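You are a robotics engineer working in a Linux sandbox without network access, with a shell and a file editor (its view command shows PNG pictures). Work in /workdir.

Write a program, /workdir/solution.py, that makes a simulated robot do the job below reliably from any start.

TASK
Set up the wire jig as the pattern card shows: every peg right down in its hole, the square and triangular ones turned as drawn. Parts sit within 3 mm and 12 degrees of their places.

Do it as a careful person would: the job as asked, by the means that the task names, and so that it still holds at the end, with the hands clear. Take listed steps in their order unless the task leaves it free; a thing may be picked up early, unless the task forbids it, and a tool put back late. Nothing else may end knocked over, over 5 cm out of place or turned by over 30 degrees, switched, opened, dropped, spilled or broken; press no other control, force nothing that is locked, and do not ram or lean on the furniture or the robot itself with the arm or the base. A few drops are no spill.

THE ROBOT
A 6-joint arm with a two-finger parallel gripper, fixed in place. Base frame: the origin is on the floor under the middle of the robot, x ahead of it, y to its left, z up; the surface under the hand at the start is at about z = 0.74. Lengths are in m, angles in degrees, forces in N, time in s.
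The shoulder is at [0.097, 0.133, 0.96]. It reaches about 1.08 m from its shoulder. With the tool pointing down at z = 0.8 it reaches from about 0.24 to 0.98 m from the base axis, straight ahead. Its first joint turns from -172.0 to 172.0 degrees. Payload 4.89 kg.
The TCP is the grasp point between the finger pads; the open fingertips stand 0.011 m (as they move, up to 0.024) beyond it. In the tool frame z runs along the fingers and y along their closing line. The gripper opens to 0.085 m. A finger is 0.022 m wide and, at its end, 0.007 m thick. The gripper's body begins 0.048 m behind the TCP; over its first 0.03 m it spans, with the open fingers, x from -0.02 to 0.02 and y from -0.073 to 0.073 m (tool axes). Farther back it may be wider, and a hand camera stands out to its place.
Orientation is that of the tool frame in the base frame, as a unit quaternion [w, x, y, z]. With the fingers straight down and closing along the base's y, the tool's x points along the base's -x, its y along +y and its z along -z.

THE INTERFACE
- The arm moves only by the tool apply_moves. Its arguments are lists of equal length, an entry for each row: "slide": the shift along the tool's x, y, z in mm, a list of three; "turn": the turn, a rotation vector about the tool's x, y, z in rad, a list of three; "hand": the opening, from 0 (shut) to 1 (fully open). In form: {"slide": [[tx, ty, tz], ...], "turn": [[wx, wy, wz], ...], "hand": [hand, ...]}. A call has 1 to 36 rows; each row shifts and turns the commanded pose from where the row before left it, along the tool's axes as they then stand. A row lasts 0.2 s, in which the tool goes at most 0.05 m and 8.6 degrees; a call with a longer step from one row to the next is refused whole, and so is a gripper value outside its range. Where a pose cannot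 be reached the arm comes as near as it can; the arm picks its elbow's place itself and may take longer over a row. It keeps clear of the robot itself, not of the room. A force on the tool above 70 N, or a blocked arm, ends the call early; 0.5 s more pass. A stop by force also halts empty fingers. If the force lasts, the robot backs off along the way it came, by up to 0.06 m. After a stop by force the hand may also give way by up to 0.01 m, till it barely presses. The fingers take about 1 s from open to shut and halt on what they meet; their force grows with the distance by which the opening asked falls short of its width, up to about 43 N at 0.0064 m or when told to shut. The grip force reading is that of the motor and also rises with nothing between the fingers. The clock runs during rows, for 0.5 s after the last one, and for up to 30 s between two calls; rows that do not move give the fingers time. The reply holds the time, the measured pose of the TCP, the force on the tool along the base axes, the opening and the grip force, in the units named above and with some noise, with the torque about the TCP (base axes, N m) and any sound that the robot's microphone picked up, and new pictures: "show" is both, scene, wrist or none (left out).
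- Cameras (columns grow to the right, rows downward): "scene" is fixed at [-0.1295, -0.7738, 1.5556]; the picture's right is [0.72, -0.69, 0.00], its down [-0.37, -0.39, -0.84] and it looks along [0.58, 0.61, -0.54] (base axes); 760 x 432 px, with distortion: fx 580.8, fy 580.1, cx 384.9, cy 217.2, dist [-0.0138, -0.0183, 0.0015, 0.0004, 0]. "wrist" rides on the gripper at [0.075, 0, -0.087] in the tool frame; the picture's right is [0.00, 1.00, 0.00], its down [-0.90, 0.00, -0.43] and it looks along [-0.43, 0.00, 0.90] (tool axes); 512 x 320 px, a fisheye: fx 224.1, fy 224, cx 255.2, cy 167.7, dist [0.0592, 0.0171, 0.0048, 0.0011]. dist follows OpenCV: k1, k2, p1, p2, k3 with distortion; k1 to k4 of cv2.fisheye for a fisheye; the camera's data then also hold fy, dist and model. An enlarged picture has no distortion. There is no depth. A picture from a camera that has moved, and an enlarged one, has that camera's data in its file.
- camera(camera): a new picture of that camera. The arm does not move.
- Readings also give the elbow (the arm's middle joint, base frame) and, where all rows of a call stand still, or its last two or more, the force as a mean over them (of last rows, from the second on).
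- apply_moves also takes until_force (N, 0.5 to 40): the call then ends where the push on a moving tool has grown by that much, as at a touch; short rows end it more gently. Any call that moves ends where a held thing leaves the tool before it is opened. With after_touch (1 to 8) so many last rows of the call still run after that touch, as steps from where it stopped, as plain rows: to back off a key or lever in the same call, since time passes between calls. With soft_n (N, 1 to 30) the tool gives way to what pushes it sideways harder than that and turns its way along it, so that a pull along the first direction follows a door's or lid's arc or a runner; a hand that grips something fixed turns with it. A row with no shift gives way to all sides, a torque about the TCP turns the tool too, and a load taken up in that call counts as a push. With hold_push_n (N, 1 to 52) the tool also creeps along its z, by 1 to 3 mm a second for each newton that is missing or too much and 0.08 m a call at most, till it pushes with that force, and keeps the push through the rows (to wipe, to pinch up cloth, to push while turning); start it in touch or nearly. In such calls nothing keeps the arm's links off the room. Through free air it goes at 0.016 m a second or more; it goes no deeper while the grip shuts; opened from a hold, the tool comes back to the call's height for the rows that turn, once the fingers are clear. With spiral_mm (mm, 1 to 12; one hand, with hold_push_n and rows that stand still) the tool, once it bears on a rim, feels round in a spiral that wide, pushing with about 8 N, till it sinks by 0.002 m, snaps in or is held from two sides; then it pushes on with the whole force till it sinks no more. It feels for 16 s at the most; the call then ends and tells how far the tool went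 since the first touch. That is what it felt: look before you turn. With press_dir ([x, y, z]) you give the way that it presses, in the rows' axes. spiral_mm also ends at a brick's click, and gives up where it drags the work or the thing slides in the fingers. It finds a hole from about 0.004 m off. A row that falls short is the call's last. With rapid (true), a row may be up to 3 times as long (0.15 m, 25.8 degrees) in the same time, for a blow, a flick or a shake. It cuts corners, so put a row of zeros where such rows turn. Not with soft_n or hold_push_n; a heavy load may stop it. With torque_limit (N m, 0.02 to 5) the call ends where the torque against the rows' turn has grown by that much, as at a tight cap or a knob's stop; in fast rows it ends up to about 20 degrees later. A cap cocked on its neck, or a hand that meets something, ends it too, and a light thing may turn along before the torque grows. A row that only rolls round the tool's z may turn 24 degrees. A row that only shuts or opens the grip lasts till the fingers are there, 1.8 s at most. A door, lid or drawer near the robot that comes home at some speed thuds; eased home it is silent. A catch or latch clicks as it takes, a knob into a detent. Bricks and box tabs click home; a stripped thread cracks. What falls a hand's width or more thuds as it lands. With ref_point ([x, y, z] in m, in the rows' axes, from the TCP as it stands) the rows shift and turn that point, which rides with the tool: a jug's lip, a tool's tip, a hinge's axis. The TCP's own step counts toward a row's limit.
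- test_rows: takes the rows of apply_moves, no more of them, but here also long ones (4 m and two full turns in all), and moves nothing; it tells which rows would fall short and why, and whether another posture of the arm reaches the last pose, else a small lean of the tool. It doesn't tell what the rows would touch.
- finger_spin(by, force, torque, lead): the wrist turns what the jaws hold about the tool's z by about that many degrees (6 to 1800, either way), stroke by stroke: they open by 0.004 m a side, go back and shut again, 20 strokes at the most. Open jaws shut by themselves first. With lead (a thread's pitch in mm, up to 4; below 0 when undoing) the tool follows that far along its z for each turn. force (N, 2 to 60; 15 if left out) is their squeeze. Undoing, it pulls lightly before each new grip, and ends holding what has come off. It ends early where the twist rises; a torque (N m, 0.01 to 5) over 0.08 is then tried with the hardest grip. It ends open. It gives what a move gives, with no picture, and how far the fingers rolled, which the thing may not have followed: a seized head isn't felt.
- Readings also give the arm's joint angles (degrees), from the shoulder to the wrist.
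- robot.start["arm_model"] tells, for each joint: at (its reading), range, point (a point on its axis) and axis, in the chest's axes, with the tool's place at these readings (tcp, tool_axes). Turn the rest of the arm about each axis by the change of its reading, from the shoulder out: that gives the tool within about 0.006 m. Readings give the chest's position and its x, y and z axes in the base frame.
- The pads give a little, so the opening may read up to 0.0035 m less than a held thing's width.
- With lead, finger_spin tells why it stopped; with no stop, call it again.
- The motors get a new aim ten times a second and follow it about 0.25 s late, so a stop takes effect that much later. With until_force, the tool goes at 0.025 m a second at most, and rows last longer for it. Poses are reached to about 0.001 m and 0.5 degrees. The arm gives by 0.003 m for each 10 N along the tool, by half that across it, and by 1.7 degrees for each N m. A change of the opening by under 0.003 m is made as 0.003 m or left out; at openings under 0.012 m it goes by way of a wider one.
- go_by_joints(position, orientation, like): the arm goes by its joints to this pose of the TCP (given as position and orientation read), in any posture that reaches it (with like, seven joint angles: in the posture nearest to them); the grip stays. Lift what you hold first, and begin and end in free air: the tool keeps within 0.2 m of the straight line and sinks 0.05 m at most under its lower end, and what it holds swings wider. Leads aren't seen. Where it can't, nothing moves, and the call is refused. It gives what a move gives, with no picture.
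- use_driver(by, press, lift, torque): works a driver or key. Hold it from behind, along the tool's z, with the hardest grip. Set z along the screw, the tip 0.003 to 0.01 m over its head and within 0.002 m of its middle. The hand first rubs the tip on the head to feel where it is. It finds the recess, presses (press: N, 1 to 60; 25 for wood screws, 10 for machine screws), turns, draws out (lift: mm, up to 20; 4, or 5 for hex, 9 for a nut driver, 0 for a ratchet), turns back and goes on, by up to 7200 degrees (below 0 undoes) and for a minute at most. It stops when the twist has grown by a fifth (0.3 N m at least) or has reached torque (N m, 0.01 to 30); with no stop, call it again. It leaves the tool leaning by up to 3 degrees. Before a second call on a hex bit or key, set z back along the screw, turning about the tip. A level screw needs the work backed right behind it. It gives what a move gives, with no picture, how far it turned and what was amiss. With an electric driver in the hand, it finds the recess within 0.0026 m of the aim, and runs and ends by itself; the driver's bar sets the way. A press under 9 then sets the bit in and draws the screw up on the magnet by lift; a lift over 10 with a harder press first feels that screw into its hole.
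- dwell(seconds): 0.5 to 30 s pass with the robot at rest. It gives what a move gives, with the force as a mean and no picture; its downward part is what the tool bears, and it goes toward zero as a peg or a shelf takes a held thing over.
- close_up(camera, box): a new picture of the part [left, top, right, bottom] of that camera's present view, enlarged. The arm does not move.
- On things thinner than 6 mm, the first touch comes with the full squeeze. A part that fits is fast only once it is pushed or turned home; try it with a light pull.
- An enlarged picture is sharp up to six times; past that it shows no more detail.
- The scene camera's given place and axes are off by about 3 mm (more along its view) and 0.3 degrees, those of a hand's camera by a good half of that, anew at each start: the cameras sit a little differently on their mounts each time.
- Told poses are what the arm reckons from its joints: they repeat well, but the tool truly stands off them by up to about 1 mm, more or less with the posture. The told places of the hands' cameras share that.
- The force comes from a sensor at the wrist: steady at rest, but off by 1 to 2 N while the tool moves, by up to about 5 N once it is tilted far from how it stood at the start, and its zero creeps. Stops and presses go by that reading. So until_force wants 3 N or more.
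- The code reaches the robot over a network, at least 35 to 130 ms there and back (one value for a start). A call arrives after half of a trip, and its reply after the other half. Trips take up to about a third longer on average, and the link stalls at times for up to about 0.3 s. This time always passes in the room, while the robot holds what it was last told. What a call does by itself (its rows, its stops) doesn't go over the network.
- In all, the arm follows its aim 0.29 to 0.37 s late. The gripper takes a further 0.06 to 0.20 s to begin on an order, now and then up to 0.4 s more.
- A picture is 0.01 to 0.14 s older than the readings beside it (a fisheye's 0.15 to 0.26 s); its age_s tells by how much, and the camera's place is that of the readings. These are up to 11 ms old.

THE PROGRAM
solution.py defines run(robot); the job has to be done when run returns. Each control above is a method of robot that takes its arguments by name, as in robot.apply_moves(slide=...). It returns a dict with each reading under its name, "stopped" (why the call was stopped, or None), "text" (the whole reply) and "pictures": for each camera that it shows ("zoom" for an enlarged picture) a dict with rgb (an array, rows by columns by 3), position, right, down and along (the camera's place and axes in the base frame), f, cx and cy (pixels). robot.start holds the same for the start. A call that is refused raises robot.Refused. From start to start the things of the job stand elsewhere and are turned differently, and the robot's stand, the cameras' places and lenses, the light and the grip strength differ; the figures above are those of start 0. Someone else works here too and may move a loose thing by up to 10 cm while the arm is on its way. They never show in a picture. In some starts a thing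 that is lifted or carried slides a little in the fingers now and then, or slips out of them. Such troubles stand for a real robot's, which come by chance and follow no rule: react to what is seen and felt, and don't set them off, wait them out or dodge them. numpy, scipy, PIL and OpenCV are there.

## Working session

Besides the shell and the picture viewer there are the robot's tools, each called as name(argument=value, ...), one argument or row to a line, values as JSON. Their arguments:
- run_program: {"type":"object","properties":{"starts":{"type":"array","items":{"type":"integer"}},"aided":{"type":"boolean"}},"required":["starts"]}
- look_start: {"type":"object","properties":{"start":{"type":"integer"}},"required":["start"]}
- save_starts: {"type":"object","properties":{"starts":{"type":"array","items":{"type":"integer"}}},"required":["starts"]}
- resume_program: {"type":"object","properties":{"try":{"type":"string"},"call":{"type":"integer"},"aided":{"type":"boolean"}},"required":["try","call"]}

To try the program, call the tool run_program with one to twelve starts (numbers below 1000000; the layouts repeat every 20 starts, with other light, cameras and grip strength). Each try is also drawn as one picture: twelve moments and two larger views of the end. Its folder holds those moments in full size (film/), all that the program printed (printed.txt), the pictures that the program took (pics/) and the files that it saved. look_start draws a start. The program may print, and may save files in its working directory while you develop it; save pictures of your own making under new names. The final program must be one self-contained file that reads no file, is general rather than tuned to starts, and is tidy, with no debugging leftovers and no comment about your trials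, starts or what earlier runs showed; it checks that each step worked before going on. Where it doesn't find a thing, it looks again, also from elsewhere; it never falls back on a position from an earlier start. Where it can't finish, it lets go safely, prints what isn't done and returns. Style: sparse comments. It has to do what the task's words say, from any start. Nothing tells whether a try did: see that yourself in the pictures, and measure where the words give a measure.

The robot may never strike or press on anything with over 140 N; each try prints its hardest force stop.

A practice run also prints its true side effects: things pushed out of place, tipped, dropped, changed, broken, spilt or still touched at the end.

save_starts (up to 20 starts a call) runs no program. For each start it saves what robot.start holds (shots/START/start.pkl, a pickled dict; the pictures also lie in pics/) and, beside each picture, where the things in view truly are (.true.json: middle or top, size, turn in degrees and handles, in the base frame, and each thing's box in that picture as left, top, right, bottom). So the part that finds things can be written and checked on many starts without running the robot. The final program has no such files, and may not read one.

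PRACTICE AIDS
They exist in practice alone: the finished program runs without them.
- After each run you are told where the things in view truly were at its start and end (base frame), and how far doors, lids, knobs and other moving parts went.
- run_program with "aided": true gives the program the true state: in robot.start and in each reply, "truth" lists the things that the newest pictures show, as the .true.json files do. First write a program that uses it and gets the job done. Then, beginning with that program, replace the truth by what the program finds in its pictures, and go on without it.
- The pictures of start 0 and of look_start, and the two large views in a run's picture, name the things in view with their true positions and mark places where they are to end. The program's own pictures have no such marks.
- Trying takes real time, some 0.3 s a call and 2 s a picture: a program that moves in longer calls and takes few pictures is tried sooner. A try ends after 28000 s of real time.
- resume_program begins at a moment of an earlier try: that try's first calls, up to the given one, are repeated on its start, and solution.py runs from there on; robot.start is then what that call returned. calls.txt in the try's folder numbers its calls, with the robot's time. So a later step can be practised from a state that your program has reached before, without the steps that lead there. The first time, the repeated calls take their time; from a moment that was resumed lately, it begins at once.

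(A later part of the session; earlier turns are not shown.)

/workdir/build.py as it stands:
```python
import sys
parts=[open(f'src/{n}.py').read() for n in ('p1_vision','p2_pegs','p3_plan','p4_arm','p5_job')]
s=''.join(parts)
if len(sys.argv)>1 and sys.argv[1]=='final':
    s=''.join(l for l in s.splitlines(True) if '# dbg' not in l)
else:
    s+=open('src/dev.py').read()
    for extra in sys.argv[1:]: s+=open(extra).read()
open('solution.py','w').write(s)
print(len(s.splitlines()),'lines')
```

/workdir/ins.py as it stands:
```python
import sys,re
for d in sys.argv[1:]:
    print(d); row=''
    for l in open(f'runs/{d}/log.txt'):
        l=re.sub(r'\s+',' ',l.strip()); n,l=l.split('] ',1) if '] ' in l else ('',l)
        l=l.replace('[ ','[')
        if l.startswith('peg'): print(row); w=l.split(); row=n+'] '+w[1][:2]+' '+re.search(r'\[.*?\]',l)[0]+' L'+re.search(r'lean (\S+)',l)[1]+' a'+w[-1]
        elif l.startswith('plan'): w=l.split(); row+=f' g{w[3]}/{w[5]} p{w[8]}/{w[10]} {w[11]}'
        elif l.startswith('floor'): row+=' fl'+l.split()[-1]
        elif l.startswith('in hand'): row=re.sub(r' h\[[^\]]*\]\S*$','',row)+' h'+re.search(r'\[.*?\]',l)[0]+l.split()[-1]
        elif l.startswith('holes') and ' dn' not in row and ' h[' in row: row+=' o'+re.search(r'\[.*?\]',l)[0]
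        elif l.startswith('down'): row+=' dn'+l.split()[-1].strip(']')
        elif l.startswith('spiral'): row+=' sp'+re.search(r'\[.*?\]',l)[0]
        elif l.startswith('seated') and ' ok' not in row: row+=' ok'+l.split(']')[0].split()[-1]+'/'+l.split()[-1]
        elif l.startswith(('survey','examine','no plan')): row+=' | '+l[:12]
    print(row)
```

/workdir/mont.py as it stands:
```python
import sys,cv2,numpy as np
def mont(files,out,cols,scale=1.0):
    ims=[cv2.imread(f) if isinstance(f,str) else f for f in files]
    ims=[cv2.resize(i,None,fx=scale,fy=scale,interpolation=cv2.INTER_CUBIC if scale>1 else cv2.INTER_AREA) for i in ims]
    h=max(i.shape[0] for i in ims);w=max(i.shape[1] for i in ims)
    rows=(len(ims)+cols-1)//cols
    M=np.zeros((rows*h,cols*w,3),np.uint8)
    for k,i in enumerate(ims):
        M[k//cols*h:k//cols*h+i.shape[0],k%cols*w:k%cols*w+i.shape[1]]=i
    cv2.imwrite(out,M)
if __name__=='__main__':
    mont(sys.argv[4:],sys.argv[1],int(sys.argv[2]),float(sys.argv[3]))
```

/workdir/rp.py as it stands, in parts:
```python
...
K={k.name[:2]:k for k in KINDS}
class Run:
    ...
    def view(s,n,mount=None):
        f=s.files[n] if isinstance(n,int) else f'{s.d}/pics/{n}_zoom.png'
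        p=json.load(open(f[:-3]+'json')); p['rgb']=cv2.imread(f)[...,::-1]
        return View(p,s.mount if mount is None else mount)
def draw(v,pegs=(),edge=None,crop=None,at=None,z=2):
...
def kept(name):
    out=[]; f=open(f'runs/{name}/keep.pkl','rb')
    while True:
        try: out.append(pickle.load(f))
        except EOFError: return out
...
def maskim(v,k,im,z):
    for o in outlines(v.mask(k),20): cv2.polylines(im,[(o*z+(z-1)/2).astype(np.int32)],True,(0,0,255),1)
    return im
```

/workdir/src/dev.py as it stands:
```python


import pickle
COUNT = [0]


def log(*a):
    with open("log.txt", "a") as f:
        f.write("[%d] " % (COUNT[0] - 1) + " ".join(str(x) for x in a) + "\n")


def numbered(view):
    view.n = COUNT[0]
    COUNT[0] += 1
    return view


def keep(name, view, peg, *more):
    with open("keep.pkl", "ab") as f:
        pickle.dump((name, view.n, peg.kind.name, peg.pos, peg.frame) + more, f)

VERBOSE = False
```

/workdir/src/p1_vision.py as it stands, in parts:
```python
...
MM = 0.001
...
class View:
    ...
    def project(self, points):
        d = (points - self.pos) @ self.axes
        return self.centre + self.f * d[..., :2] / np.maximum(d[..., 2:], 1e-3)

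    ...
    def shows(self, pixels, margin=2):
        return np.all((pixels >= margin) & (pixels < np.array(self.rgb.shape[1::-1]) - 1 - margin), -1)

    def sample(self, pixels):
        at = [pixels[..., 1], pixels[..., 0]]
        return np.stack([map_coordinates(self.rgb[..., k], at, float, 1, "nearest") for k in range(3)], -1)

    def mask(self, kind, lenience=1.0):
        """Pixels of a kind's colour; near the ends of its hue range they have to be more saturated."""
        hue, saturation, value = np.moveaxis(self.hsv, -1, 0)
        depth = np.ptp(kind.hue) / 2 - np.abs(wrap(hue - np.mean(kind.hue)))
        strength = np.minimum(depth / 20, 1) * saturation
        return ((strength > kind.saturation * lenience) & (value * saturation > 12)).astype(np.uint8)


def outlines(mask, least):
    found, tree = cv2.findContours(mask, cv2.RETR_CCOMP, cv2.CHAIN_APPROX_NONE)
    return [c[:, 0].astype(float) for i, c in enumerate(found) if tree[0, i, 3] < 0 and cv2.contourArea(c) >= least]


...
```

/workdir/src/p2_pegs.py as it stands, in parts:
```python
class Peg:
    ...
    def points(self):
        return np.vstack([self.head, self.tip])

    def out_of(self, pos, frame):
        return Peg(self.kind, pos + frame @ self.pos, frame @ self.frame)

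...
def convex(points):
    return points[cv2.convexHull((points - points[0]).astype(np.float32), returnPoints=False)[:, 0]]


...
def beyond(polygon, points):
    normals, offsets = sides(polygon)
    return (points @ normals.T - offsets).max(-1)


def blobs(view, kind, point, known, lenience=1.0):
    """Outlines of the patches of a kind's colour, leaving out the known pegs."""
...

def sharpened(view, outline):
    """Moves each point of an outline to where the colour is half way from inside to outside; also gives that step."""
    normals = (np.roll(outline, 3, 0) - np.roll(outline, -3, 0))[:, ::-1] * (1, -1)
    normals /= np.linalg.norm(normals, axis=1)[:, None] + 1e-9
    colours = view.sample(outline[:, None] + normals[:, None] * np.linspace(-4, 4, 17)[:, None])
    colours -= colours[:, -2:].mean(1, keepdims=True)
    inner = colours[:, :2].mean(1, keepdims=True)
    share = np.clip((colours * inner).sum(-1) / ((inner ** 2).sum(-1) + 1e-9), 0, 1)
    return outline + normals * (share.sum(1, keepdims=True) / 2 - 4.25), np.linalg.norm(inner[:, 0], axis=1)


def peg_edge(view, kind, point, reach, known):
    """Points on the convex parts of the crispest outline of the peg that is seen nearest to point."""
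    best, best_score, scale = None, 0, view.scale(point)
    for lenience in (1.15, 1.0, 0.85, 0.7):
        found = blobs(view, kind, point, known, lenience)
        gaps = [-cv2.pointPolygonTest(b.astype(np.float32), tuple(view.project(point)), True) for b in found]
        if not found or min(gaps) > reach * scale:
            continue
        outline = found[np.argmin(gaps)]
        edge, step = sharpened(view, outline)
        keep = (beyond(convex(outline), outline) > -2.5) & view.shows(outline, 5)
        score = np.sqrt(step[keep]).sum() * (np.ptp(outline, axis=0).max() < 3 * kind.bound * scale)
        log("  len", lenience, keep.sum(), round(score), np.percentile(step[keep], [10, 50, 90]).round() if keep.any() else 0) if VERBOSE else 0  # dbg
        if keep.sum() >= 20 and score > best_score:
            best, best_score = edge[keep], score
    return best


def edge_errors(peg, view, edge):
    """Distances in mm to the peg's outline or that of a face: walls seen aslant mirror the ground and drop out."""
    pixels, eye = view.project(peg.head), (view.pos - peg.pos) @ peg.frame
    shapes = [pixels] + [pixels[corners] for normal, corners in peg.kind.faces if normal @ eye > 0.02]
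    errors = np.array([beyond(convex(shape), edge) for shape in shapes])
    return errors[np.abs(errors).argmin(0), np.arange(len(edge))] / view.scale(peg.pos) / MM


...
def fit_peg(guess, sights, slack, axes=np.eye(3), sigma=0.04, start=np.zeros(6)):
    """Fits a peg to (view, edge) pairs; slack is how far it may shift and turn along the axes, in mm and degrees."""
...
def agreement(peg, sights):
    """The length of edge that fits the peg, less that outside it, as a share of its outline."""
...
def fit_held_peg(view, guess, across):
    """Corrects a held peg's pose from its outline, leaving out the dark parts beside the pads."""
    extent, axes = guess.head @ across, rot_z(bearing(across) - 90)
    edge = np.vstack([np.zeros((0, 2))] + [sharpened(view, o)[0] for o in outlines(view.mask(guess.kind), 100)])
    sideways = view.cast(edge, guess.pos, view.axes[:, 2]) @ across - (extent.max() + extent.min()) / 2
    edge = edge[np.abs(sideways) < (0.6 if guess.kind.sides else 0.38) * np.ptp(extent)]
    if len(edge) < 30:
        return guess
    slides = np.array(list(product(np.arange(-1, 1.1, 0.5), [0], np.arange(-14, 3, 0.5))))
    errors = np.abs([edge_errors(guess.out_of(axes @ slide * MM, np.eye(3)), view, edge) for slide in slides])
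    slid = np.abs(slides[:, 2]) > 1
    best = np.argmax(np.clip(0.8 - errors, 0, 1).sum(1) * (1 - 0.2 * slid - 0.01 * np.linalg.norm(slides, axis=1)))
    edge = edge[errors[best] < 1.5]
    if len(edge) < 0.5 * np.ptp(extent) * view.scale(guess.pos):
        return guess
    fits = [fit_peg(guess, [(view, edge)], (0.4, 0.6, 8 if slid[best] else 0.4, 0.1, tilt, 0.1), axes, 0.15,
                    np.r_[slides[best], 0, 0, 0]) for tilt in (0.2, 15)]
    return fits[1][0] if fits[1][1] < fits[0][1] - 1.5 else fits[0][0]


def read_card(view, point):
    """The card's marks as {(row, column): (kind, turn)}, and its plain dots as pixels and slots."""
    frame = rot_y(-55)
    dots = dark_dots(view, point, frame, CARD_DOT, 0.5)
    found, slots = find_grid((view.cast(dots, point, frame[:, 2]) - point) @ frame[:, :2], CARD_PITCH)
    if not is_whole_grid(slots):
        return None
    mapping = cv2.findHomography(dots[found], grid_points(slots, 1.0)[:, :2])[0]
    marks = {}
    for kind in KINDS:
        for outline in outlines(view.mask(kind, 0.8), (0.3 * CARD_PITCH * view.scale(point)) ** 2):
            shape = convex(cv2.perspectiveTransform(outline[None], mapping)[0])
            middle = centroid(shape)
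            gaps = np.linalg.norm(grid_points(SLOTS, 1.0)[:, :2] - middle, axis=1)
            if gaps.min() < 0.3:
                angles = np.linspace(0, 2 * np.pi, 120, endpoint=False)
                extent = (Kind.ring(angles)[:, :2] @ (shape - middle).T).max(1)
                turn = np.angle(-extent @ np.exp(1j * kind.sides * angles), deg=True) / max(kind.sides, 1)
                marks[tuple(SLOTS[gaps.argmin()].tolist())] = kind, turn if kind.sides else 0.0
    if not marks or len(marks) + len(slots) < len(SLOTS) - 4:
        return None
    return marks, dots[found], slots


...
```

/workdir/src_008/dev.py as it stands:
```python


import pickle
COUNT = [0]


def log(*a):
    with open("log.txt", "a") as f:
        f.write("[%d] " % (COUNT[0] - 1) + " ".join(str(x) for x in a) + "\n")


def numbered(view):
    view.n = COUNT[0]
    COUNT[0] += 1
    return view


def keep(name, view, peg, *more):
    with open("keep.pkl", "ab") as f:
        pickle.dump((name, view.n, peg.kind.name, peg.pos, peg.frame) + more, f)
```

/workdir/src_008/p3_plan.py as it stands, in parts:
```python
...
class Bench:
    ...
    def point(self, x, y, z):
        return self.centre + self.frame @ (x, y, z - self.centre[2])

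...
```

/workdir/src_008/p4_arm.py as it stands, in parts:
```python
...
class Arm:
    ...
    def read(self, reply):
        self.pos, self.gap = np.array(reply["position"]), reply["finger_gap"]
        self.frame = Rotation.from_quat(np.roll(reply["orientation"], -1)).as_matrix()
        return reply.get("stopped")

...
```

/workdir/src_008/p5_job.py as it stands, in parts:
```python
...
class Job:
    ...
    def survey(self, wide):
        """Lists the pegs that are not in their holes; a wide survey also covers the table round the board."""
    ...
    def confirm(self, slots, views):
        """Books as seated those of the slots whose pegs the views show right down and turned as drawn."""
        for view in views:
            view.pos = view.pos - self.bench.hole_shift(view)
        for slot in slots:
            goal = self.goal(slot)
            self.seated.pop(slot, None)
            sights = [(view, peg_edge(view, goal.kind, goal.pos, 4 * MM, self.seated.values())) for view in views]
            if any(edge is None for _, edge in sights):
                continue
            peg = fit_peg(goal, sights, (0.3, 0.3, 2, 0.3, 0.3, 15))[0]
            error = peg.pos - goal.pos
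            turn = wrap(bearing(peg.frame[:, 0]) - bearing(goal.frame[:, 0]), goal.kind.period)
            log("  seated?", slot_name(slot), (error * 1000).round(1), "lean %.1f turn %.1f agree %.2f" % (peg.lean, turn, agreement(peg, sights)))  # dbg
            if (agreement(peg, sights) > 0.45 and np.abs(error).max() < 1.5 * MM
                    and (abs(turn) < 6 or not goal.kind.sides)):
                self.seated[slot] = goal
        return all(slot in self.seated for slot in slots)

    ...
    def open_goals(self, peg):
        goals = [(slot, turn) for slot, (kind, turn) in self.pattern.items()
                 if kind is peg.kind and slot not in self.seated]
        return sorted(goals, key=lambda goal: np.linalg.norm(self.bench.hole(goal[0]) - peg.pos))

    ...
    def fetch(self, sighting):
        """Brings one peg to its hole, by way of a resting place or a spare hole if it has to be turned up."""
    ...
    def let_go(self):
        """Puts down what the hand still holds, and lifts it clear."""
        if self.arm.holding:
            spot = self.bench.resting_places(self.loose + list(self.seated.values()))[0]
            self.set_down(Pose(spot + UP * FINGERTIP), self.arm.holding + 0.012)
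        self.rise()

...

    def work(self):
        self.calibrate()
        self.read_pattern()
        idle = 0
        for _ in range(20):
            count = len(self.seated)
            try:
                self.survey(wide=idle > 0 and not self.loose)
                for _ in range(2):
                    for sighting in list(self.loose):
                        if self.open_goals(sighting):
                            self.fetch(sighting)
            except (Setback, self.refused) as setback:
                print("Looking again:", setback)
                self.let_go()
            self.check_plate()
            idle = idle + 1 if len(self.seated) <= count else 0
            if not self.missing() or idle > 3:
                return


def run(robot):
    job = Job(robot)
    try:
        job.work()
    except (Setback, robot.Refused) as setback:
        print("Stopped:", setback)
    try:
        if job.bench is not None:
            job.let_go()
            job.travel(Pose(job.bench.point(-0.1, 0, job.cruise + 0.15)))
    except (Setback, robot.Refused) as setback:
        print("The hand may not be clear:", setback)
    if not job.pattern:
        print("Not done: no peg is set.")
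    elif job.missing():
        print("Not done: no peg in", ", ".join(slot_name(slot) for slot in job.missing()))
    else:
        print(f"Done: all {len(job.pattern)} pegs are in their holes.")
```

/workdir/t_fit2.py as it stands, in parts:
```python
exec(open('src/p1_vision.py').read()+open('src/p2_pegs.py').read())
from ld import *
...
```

View /workdir/v/a.png

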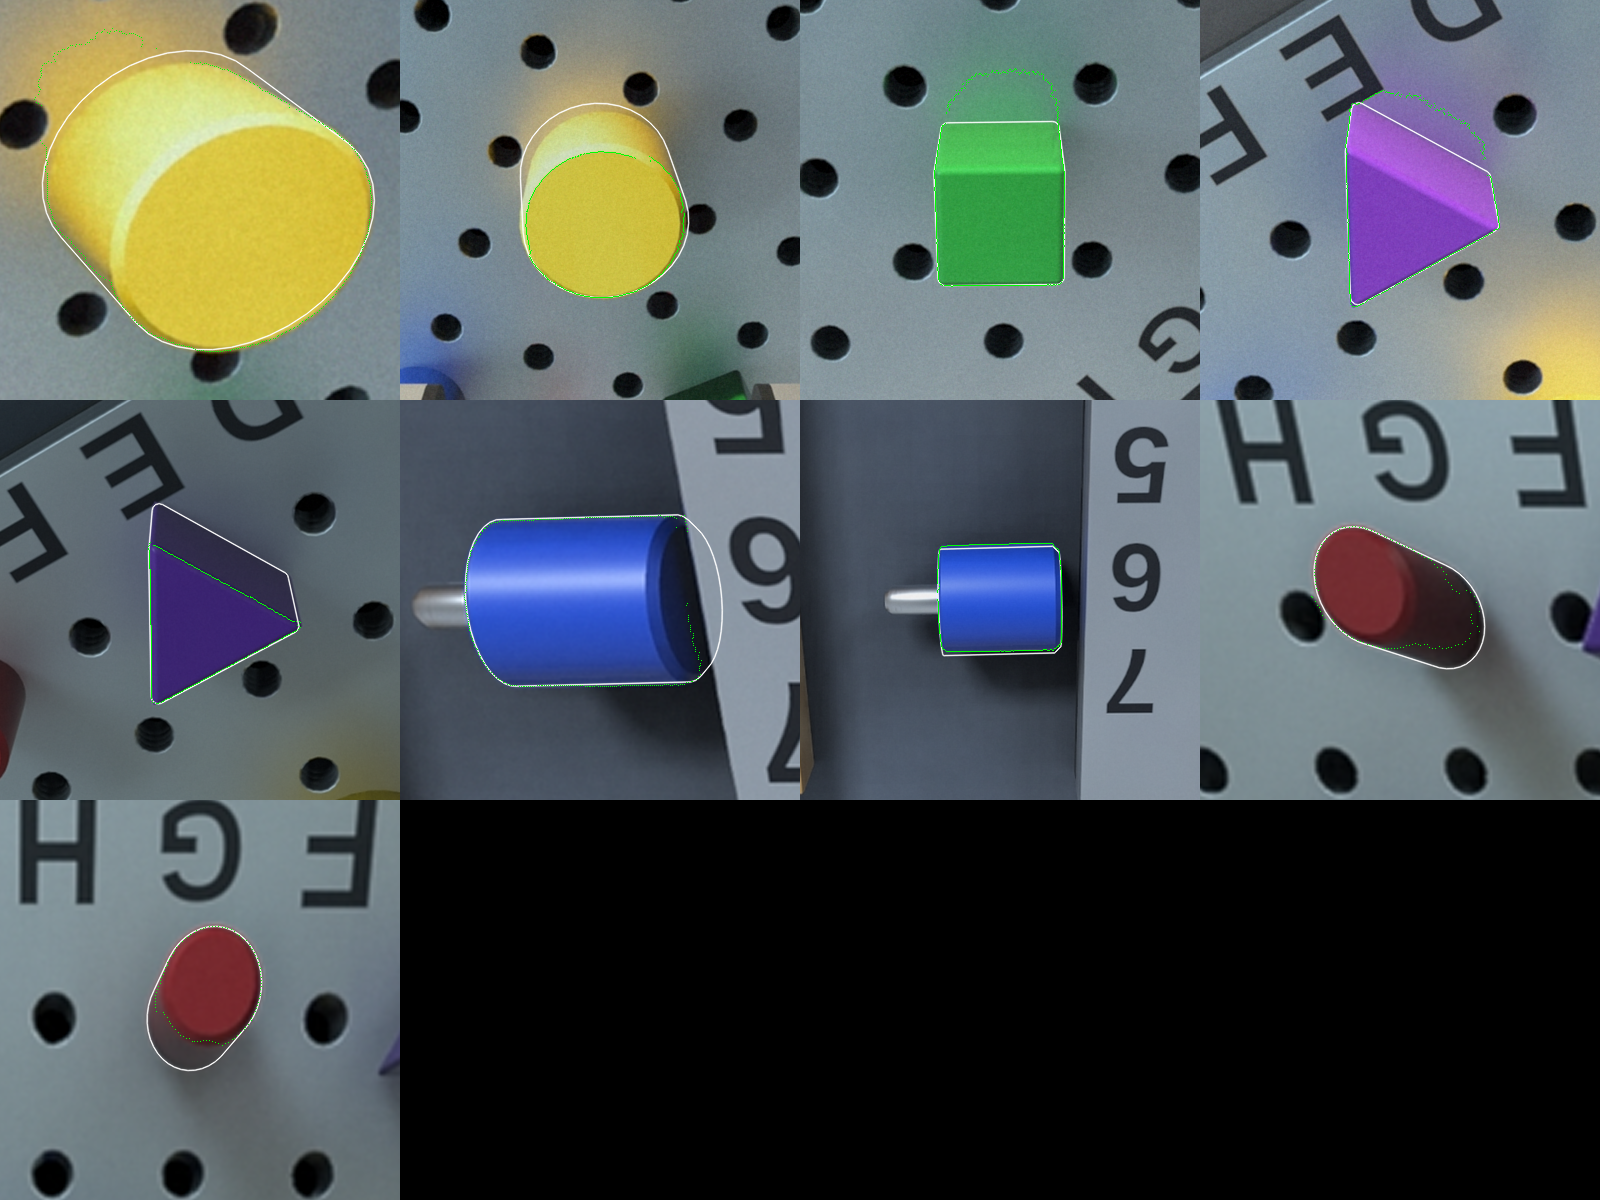

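```bash
cd /workdir && python3 - <<'E'
p='src/p2_pegs.py'; s=open(p).read()
s=s.replace('''        keep = (beyond(convex(outline), outline) > -2.5) & view.shows(outline, 5)
''','''        keep = (beyond(convex(outline), outline) > -2.5) & view.shows(outline, 5) & (step > np.percentile(step, 80) / 5)
''')
s=''.join(l for l in s.splitlines(True) if 'VERBOSE' not in l)
open(p,'w').write(s)
E
sed -i '/VERBOSE/d' src/dev.py
python3 build.py; export OMP_NUM_THREADS=1; time python3 ev.py
```

```text
1187 lines
('la', 'all') 20 agree [0.61 0.91 0.94] ('008_start16', 44) |dz| [0.11 0.2  0.2 ] ('008_start17', 82)
('la', 'ex') 7 agree [0.66 0.85 1.  ] ('008_start16', 44) |dz| [0.14 0.59 1.21] ('008_start16', 44)
('la', 'one') 8 agree [0.91 0.91 0.93] ('008_start7', 33) |dz| [0.48 0.72 0.74] ('008_start6', 36)
('me', 'all') 71 agree [0.87 0.9  0.95] ('008_start16', 66) |dz| [0.14 0.38 0.45] ('008_start16', 135)
('me', 'ex') 21 agree [0.66 0.76 0.88] ('008_start9', 23) |dz| [0.08 0.19 0.53] ('008_start9', 23)
('me', 'one') 27 agree [0.78 0.84 0.89] ('008_start16', 23) |dz| [0.2  0.43 0.63] ('008_start6', 21)
('sm', 'all') 140 agree [0.7  0.83 0.93] ('008_start17', 82) |dz| [0.33 0.54 0.87] ('007_start0', 128)
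('sm', 'ex') 38 agree [0.72 0.92 0.98] ('008_start16', 25) |dz| [0.06 0.12 0.15] ('008_start17', 72)
('sm', 'one') 54 agree [0.74 0.83 0.9 ] ('007_start0', 84) |dz| [0.28 0.55 0.81] ('008_start17', 30)
('sq', 'all') 48 agree [0.97 0.98 1.  ] ('007_start13', 87) |dz| [0.21 0.36 0.48] ('008_start6', 78)
('sq', 'ex') 13 agree [0.9  0.95 0.99] ('008_start15', 35) |dz| [0.03 0.07 0.08] ('008_start6', 43)
('sq', 'one') 19 agree [0.84 0.98 0.99] ('008_start16', 16) |dz| [0.22 0.45 0.53] ('008_start17', 45)
('tr', 'all') 33 agree [0.78 0.81 0.87] ('007_start13', 107) |dz| [0.17 0.47 0.98] ('007_start18', 80)
('tr', 'ex') 6 agree [0.9  0.92 0.99] ('008_start7', 35) |dz| [0.03 0.11 0.16] ('008_start6', 38)
('tr', 'one') 9 agree [0.7  0.73 0.99] ('007_start18', 38) |dz| [0.88 1.13 1.19] ('008_start17', 40)
real	0m45.123s
user	1m17.936s
sys	0m8.:00s
```

```bash
cd /workdir && cat > ev2.py <<'E'
from rp import *
import sys
def f(n):
    r=Run(n); out=[n]
    i=int(re.search(r'\[(\d+)\] survey',r.log)[1]); c=int(re.search(r'\[(\d+)\] card',r.log)[1])
    job=Job.__new__(Job); job.bench=b=r.bench; job.seated={}
    pt=b.point(0.27,0.06,b.centre[2]+0.1)
    rd=[read_card(r.view(j),pt) for j in range(7,c+1)]
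    out.append('card '+str([x and (len(x[0]),len(x[1])) for x in rd]))
    b.card=(b.point(0.2,0,0.8),np.array([-0.866,0,0.5]))
    vs=iter([r.view(j) for j in (i-2,i-1,i)]); job.look=lambda *a,**k:next(vs)
    job.survey(False); out.append('survey '+' '.join(sorted(s.kind.name[:2] for s in job.loose))+f' blocks {len(b.blocks)}')
    big=[]; allc=[]
    for e in kept(n):
        if e[0]!='hand': continue
        g=Peg(K[e[2][:2]],e[3],e[4]); F=e[5]; h=fit_held_peg(r.view(e[1]),g,F[:,1])
        d=(h.pos-g.pos)@F/MM; a=np.degrees(np.arccos(min(1,h.axis@g.axis))); allc.append(np.abs(d))
        if np.abs(d).max()>0.9 or a>2 or h is g: big.append((e[1],e[2][:2],d.round(1).tolist(),round(a,1),h is g))
    out.append(f'hand {len(allc)} {np.median(allc,0).round(2)} {big}')
    return '\n  '.join(out)
from multiprocessing import Pool
runs=[d.split('/')[1] for d in sorted(glob.glob('runs/'+(sys.argv[1] if len(sys.argv)>1 else '008*')))]
with Pool(2) as P: print('\n'.join(P.map(f,runs,1)))
E
export OMP_NUM_THREADS=1; time python3 ev2.py; python3 ins.py 008_start17 008_start6 008_start9 008_start7| cut -c1-170 | grep -v -E " dn-?[01]\.[0-9]+ ok" 
```

```text
008_start15
  card [(13, 50), (13, 50)]
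  survey la me me me sm sm sm sm sm sm sq sq tr blocks 4
  hand 26 [0.18 0.28 0.12] []
008_start16
  card [(13, 50), (13, 50)]
  survey la me me me sm sm sm sm sm sm sq sq tr blocks 4
  hand 28 [0.13 0.3  0.08] []
008_start17
  card [(13, 50), (13, 50)]
  survey la me me me sm sm sm sm sm sm sq sq tr blocks 4
  hand 26 [0.15 0.17 0.09] [(29, 'sm', [2.5, 0.0, 3.0], np.float64(0.0), False)]
008_start6
  card [(13, 50), (13, 50)]
  survey la me me me sm sm sm sm sm sm sq sq tr blocks 5
  hand 26 [0.18 0.47 0.15] [(29, 'sm', [-0.0, 0.2, -3.4], np.float64(0.0), False), (30, 'sm', [-0.0, 0.2, -3.6], np.float64(0.0), False)]
008_start7
  card [(13, 50), (13, 50)]
  survey la me me me sm sm sm sm sm sm sq sq tr blocks 5
  hand 26 [0.13 0.12 0.08] []
008_start9
  card [(13, 50), (13, 50)]
  survey la me me me sm sm sm sm sm sm sq sq tr blocks 4
  hand 26 [0.14 0.38 0.08] []
008_start17
 | survey 13 [(
[13] sq [683.9 -328.1 772.3] L0.2 a0.94 g21/0 p45/0 G6 h[-0.12 0.38 -0.08]0.1 o[0.13 0.08 -0.31] dn ok0.2/0.98
[18] me [781.5 -161.9 761.8] L89.8 a0.84 g7/0 p90/-0 None
[25] sm [649.1 -106.1 758.1] L90.0 a0.86 g-88/0 p-90/-0 None fl-0.3
[27] sm [5.557e+02 6.000e-01 7.576e+02] L90.0 a0.96 g90/-50 p90/40 G1 fl-0.3 h[2.51 0.01 2.98]-39.9 o[-0.32 0.39 -0.15] dn-2.84 ok0.7/0.79
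[32] la [676.2 -209.2 773.9] L0.4 a0.94 g0/0 p0/0 E4 h[-0.16 0.27 -0.08]0.4 o[0.05 0.06 0.14] dn9.27 sp[0.6 -0.29 -0.13] ok-1./0.73
008_start6
 | survey 13 [(
[13] sq [667.1 -383.5 771.4] L0.4 a0.99 g-4/0 p-45/0 G6 h[0.34 0.81 0.23]0.1 o[0.03 -0.12 0.25] dn8.99 sp[-0.12 -0.72 -0.51] ok-0.6/0.98
[23] me [792.8 -186.3 771.8] L0.4 a0.78 g0/0 p0/0 E7 h[-0.07 0.38 -0.02]0.7 o[0.11 -0.17 -0.02] dn9.87 sp[-0.62 -0.79 0.57] ok-1.2/0.72
[28] sm [632. -175.5 771.5] L0.2 a0.96 g-90/0 p0/0 I5 h[-0.03 0.19 -3.61]0.2 o[0.03 0.08 0.02] dn sp[-2.16 -1.5 2.9 ] ok-0.2/0.90
[33] la [676.1 -258.4 774.1] L0.4 a0.91 g0/0 p0/0 E4 h[0.15 0.41 0.15]0.1 o[-0.14 -0.02 0.17] dn ok-1./0.82
[38] tr [676.2 181.9 773.2] L0.2 a0.87 g0/0 p-30/0 E1 h[0.27 0.62 0.19]0.4 o[-0.09 -0.09 0.27] dn sp[0.65 -1.02 -1. ] ok-1.1/1.01
[58] sm [621.1 -258.5 773.8] L0.3 a0.94 g0/0 p0/0 I7 h[-0.09 0.46 -0.03]0.1 o[-0.09 -0.15 0.71] dn ok-0.3/0.91
008_start9
 | survey 13 [(
[13] sq [704.2 -447.5 770.4] L0.1 a0.97 g-37/0 p-45/0 G6 h[-0.11 0.33 -0.1 ]0.0 o[0.1 -0.04 -0.04] dn8.98 sp[-0.16 -0.92 -0.52] ok0./0.98
[23] me [767.6 -201.1 760. ] L90.0 a0.63 g-89/0 p-90/-0 None
[40] me [671.3 180.7 773.4] L0.3 a0.66 g0/0 p0/0 E7 h[-0.28 0.35 -0.17]0.3 o[0.42 0.24 -0.12] dn7.66 sp[-0.63 -1.32 -0.04] ok-0.1/0.69
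[75] sm [781.4 80.8 773. ] L0.1 a0.93 g0/0 p-30/0 C1 h[-0.03 0.57 -0. ]0.3 o[0.45 0.2 0.11] dn7.33 sp[-0.24 -2.02 -0.77] ok0.3/0.82
008_start7
 | survey 13 [(
[18] me [744.9 -209.3 770.8] L0.5 a0.87 g0/0 p0/0 H3 h[-0.31 -0.06 -0.16]0.3 o[-0.17 -0.15 0.09] dn ok-0.3/0.61
[23] sm [583.4 -157.8 756.8] L90.0 a0.99 g88/0 p90/0 None fl-0.2
[30] la [625.9 -260.1 773.5] L0.3 a0.91 g0/0 p0/0 E4 h[-0.05 -0.11 0.06]0.6 o[-0.07 -0.31 -0.18] dn ok-0.8/0.80
[45] me [570.9 229.8 773.9] L0.1 a0.65 g0/0 p0/0 B3 h[-0.42 -0.22 -0.23]-0.2 o[-0.09 -0.2 0.37] dn ok-0.7/0.55
[55] sm [626.5 229.8 773.6] L0.3 a0.84 g0/0 p0/0 A5 h[-0.04 0. 0.01]0.0 o[-0.29 0.01 0.4 ] dn ok-0.1/0.86
real	0m16.870s
user	0m29.264s
sys	0m0.841s
```

```bash
cd /workdir && cat > t7.py <<'E'
from rp import *
import sys
ims=[]
for a in sys.argv[1:]:
    n,i=a.split(':'); r=Run(n)
    for e in kept(n):
        if e[0]=='hand' and e[1]==int(i):
            g=Peg(K[e[2][:2]],e[3],e[4]); F=e[5]; v=r.view(e[1]); h=fit_held_peg(v,g,F[:,1])
            print(a,((h.pos-g.pos)@F/MM).round(2),np.degrees(np.arccos(min(1,h.axis@g.axis))).round(1))
            im=draw(v,[g,h],None,None,z=2); maskim(v,g.kind,im,2)
            for p,c in ((g,(255,255,255)),(h,(0,255,255))): cv2.circle(im,(v.project(p.tip)*2).astype(int),3,c,-1)
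            c=(v.project(g.pos)*2).astype(int); c=np.clip(c,260,len(im)-260)
            ims.append(im[c[1]-260:c[1]+260,c[0]-260:c[0]+260])
mont(ims,'v/a.png',3)
E
python3 t7.py 008_start17:28 008_start17:29 008_start6:29 008_start6:30 008_start6:60 008_start7:26
```

```text
008_start17:28 [-0.06  0.07 -0.05] 0.0
008_start17:29 [2.51 0.01 2.98] 0.0
008_start6:29 [-0.04  0.15 -3.44] 0.0
008_start6:30 [-0.03  0.19 -3.61] 0.0
008_start6:60 [-0.09  0.47 -0.03] 0.0
008_start7:26 [-0.12 -0.3  -0.06] 0.0
```

View /workdir/v/a.png

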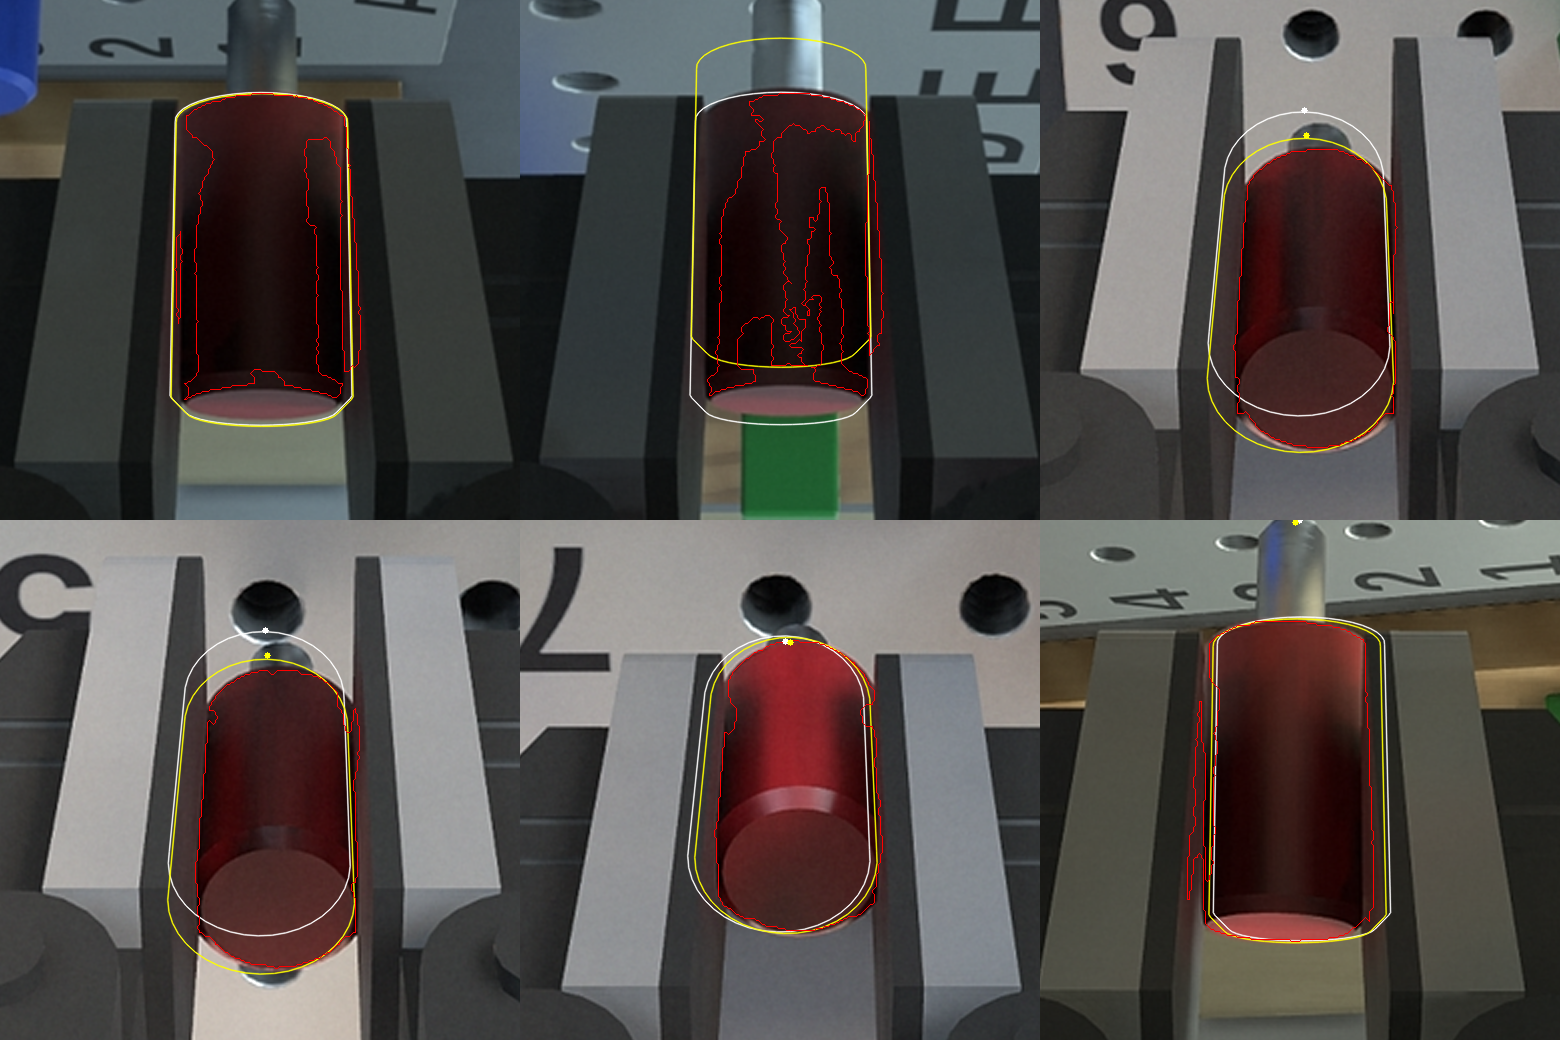

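```bash
cd /workdir && python3 - <<'E'
p='src/p2_pegs.py'; s=open(p).read()
old=s[s.index('def sharpened'):s.index('def edge_errors')]
new='''def sharpened(view, outline):
    """Moves each point of an outline to where the colour is half way from inside to outside.

    Also gives the step in colour at each point, or zero where the edge is soft."""
    normals = (np.roll(outline, 3, 0) - np.roll(outline, -3, 0))[:, ::-1] * (1, -1)
    normals /= np.linalg.norm(normals, axis=1)[:, None] + 1e-9
    colours = view.sample(outline[:, None] + normals[:, None] * np.linspace(-4, 4, 17)[:, None])
    colours -= colours[:, -2:].mean(1, keepdims=True)
    inner = colours[:, :2].mean(1, keepdims=True)
    step = np.linalg.norm(inner, axis=-1)
    share = np.clip((colours * inner).sum(-1) / (step ** 2 + 1e-9), 0, 1)
    step = step[:, 0] * (step[:, 0] > max(12, np.percentile(step, 80) / 5))
    return outline + normals * (share.sum(1, keepdims=True) / 2 - 4.25), step


def peg_edge(view, kind, point, reach, known):
    """Points on the convex parts of the crispest outline of the peg that is seen nearest to point."""
    best, best_score, scale = None, 0, view.scale(point)
    for lenience in (1.15, 1.0, 0.85, 0.7):
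        found = blobs(view, kind, point, known, lenience)
        gaps = [-cv2.pointPolygonTest(b.astype(np.float32), tuple(view.project(point)), True) for b in found]
        if not found or min(gaps) > reach * scale:
            continue
        outline = found[np.argmin(gaps)]
        edge, step = sharpened(view, outline)
        keep = (beyond(convex(outline), outline) > -2.5) & view.shows(outline, 5) & (step > 0)
        score = np.sqrt(step[keep]).sum()
        if keep.sum() >= 20 and score > best_score and np.ptp(outline, axis=0).max() < 3 * kind.bound * scale:
            best, best_score = edge[keep], score
    return best


'''
s=s.replace(old,new)
s=s.replace('''    edge = np.vstack([np.zeros((0, 2))] + [sharpened(view, o)[0] for o in outlines(view.mask(guess.kind), 100)])
''','''    edges = [sharpened(view, outline) for outline in outlines(view.mask(guess.kind, 0.85), 100)]
    edge = np.vstack([np.zeros((0, 2))] + [points[step > 0] for points, step in edges])
''')
open(p,'w').write(s)
p='src/p5_job.py'; s=open(p).read()
s=s.replace('''            if (agreement(peg, sights) > 0.45 and np.abs(error).max() < 1.5 * MM
''','''            if (agreement(peg, sights) > 0.45 and error.max() < 1.5 * MM and error.min() > -2.5 * MM
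''')
open(p,'w').write(s)
E
python3 build.py; export OMP_NUM_THREADS=1; python3 ev2.py | grep -E "hand|^00"; python3 ev.py | cut -c1-60
```

```text
1192 lines
008_start15
  hand 26 [0.23 0.28 0.15] []
008_start16
  hand 28 [0.18 0.35 0.11] []
008_start17
  hand 26 [0.14 0.28 0.1 ] []
008_start6
  hand 26 [0.18 0.51 0.15] [(29, 'sm', [-0.0, 0.2, -3.4], np.float64(0.0), False), (30, 'sm', [-0.0, 0.2, -3.6], np.float64(0.0), False)]
008_start7
  hand 26 [0.14 0.16 0.08] []
008_start9
  hand 26 [0.19 0.44 0.12] []
('la', 'all') 20 agree [0.61 0.91 0.94] ('008_start16', 44) 
('la', 'ex') 7 agree [0.66 0.85 1.  ] ('008_start16', 44) |d
('la', 'one') 8 agree [0.91 0.91 0.93] ('008_start7', 33) |d
('me', 'all') 71 agree [0.87 0.9  0.95] ('008_start16', 66) 
('me', 'ex') 21 agree [0.66 0.76 0.88] ('008_start9', 23) |d
('me', 'one') 27 agree [0.78 0.84 0.89] ('008_start16', 23) 
('sm', 'all') 140 agree [0.7  0.83 0.93] ('008_start17', 82)
('sm', 'ex') 38 agree [0.72 0.92 0.98] ('008_start16', 25) |
('sm', 'one') 54 agree [0.74 0.83 0.9 ] ('007_start0', 84) |
('sq', 'all') 48 agree [0.97 0.98 1.  ] ('007_start13', 87) 
('sq', 'ex') 13 agree [0.9  0.95 0.99] ('008_start15', 35) |
('sq', 'one') 19 agree [0.84 0.98 0.99] ('008_start16', 16) 
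('tr', 'all') 33 agree [0.78 0.81 0.87] ('007_start13', 107)
('tr', 'ex') 6 agree [0.9  0.92 0.99] ('008_start7', 35) |dz
('tr', 'one') 9 agree [0.7  0.73 0.99] ('007_start18', 38) |
```

```bash
cd /workdir && python3 - <<'E'
p='src/p2_pegs.py'; s=open(p).read()
old=s[s.index("    slides = np.array(list(product(np.arange(-1, 1.1"):s.index('def read_card')]
new='''    slides = np.array([(x, 0, 0) for x in np.arange(-4, 4.1, 0.5)]
                      + [(x, 0, z) for x in (-0.5, 0, 0.5) for z in np.arange(-14, -1, 0.5)])
    errors = np.abs([edge_errors(guess.out_of(axes @ slide * MM, np.eye(3)), view, edge) for slide in slides])
    far = np.abs(slides) > 1
    likelihood = 1 - 0.2 * far.any(1) - np.abs(slides) @ (0.04, 0, 0.01)
    best = np.argmax(np.clip(0.8 - errors, 0, 1).sum(1) * likelihood)
    edge = edge[errors[best] < 1.5]
    if len(edge) < 0.5 * np.ptp(extent) * view.scale(guess.pos):
        return guess
    fits = [fit_peg(guess, [(view, edge)], np.r_[(0.4, 0.6, 0.4) + 8 * far[best], 0.1, tilt, 0.1], axes, 0.15,
                    np.r_[slides[best], 0, 0, 0]) for tilt in (0.2, 15)]
    return fits[1][0] if fits[1][1] < fits[0][1] - 2 else fits[0][0]


'''
s=s.replace(old,new)
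open(p,'w').write(s)
p='src/p5_job.py'; s=open(p).read()
old=s[s.index("        for _ in range(20):\n            count"):s.index('def run(robot)')]
new='''        for _ in range(20):
            count = len(self.seated)
            try:
                self.let_go()
                self.survey(wide=idle > 0 and not self.loose)
                for sighting in 2 * self.loose:
                    if self.open_goals(sighting):
                        self.fetch(sighting)
'''
open(p,'w').write(s)
E
python3 build.py; export OMP_NUM_THREADS=1; python3 ev2.py '00[78]*' | grep -E "hand|^00"
```

```text
1194 lines
007_start0
  hand 26 [0.23 0.07 0.15] [(19, 'me', [-1.9, -0.1, 0.0], np.float64(0.0), False), (20, 'me', [-1.8, -0.1, -0.1], np.float64(0.0), False), (83, 'sm', [2.7, 0.0, -2.3], np.float64(0.0), False)]
007_start13
  hand 26 [0.1  0.27 0.09] []
007_start17
  hand 3 [0.26 0.33 0.05] [(14, 'sq', [-1.6, 0.3, -0.0], np.float64(0.0), False)]
007_start18
  hand 26 [0.14 0.39 0.09] [(66, 'sm', [-0.2, 0.9, -0.1], np.float64(0.0), False)]
008_start15
  hand 26 [0.23 0.28 0.15] []
008_start16
  hand 28 [0.18 0.36 0.11] []
008_start17
  hand 26 [0.14 0.28 0.1 ] []
008_start6
  hand 26 [0.2  0.53 0.13] [(29, 'sm', [-3.0, 0.7, 0.0], np.float64(0.0), False), (30, 'sm', [-3.0, 0.6, -0.0], np.float64(0.0), False)]
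008_start7
  hand 26 [0.14 0.16 0.08] []
008_start9
  hand 26 [0.19 0.44 0.12] []
```

```bash
cd /workdir && python3 t7.py 007_start0:19 007_start0:82 007_start0:83 007_start17:14 007_start17:15 007_start18:66; python3 ins.py 007_start0 | grep -E "^(18|17|81|80|79)\]" | cut -c1-200
```

```text
007_start0:19 [-1.93 -0.11  0.03] 0.0
007_start0:82 [0.25 0.02 0.22] 0.0
007_start0:83 [ 2.66  0.02 -2.27] 0.0
007_start17:14 [-1.58  0.27 -0.01] 0.0
007_start17:15 [-0.26  0.4  -0.19] 0.0
007_start18:66 [-0.2   0.91 -0.12] 0.0
```

View /workdir/v/a.png

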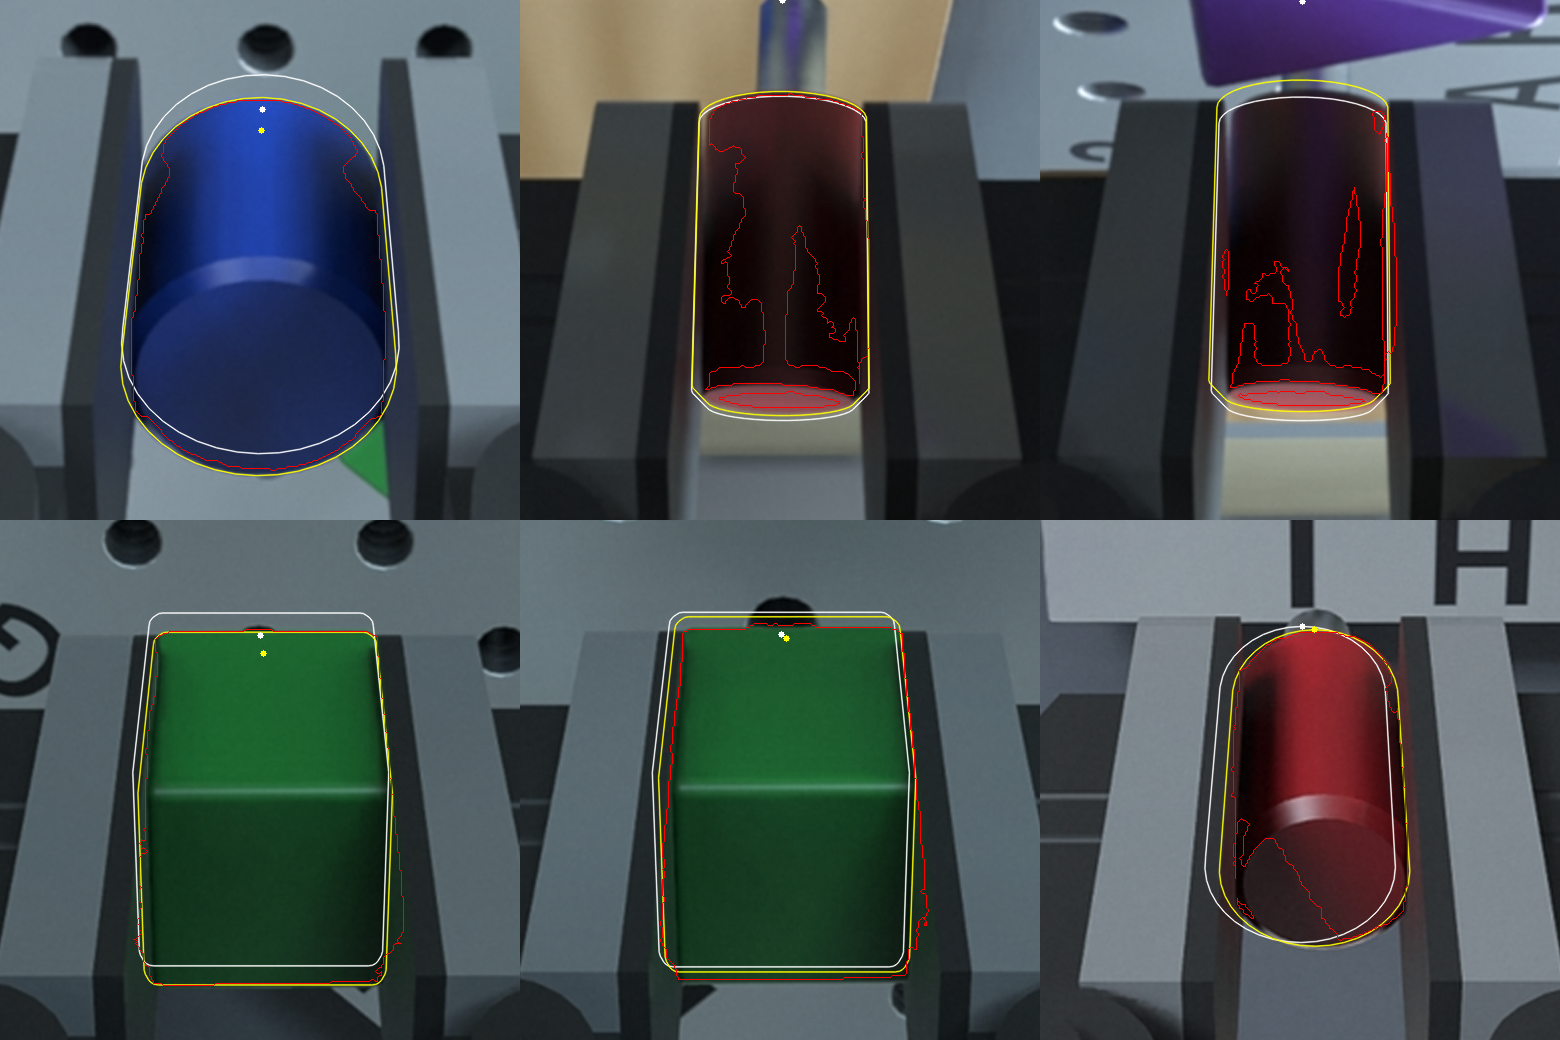

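```bash
cd /workdir && python3 - <<'E'
p='src/p2_pegs.py'; s=open(p).read()
s=s.replace('''    slides = np.array([(x, 0, 0) for x in np.arange(-4, 4.1, 0.5)]
''','''    steepness = (view.pos - guess.pos)[2] / np.linalg.norm(view.pos - guess.pos)
    slides = np.array([(x, 0, 0) for x in np.linspace(-5, 5, 19) * steepness ** 2]
''')
open(p,'w').write(s)
p='src/p5_job.py'; s=open(p).read()
old=s[s.index("                for sighting in 2 * self.loose:"):s.index('def run(robot)')] if 'def run(robot)' in s and 'for sighting in 2 * self.loose' in s else None
print(s[s.index('    def work'):s.index('def run(robot)')])
E
```

```text
    def work(self):
        self.calibrate()
        self.read_pattern()
        idle = 0
        for _ in range(20):
            count = len(self.seated)
            try:
                self.survey(wide=idle > 0 and not self.loose)
                for _ in range(2):
                    for sighting in list(self.loose):
                        if self.open_goals(sighting):
                            self.fetch(sighting)
            except (Setback, self.refused) as setback:
                print("Looking again:", setback)
                self.let_go()
            self.check_plate()
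            idle = idle + 1 if len(self.seated) <= count else 0
            if not self.missing() or idle > 3:
                return
```

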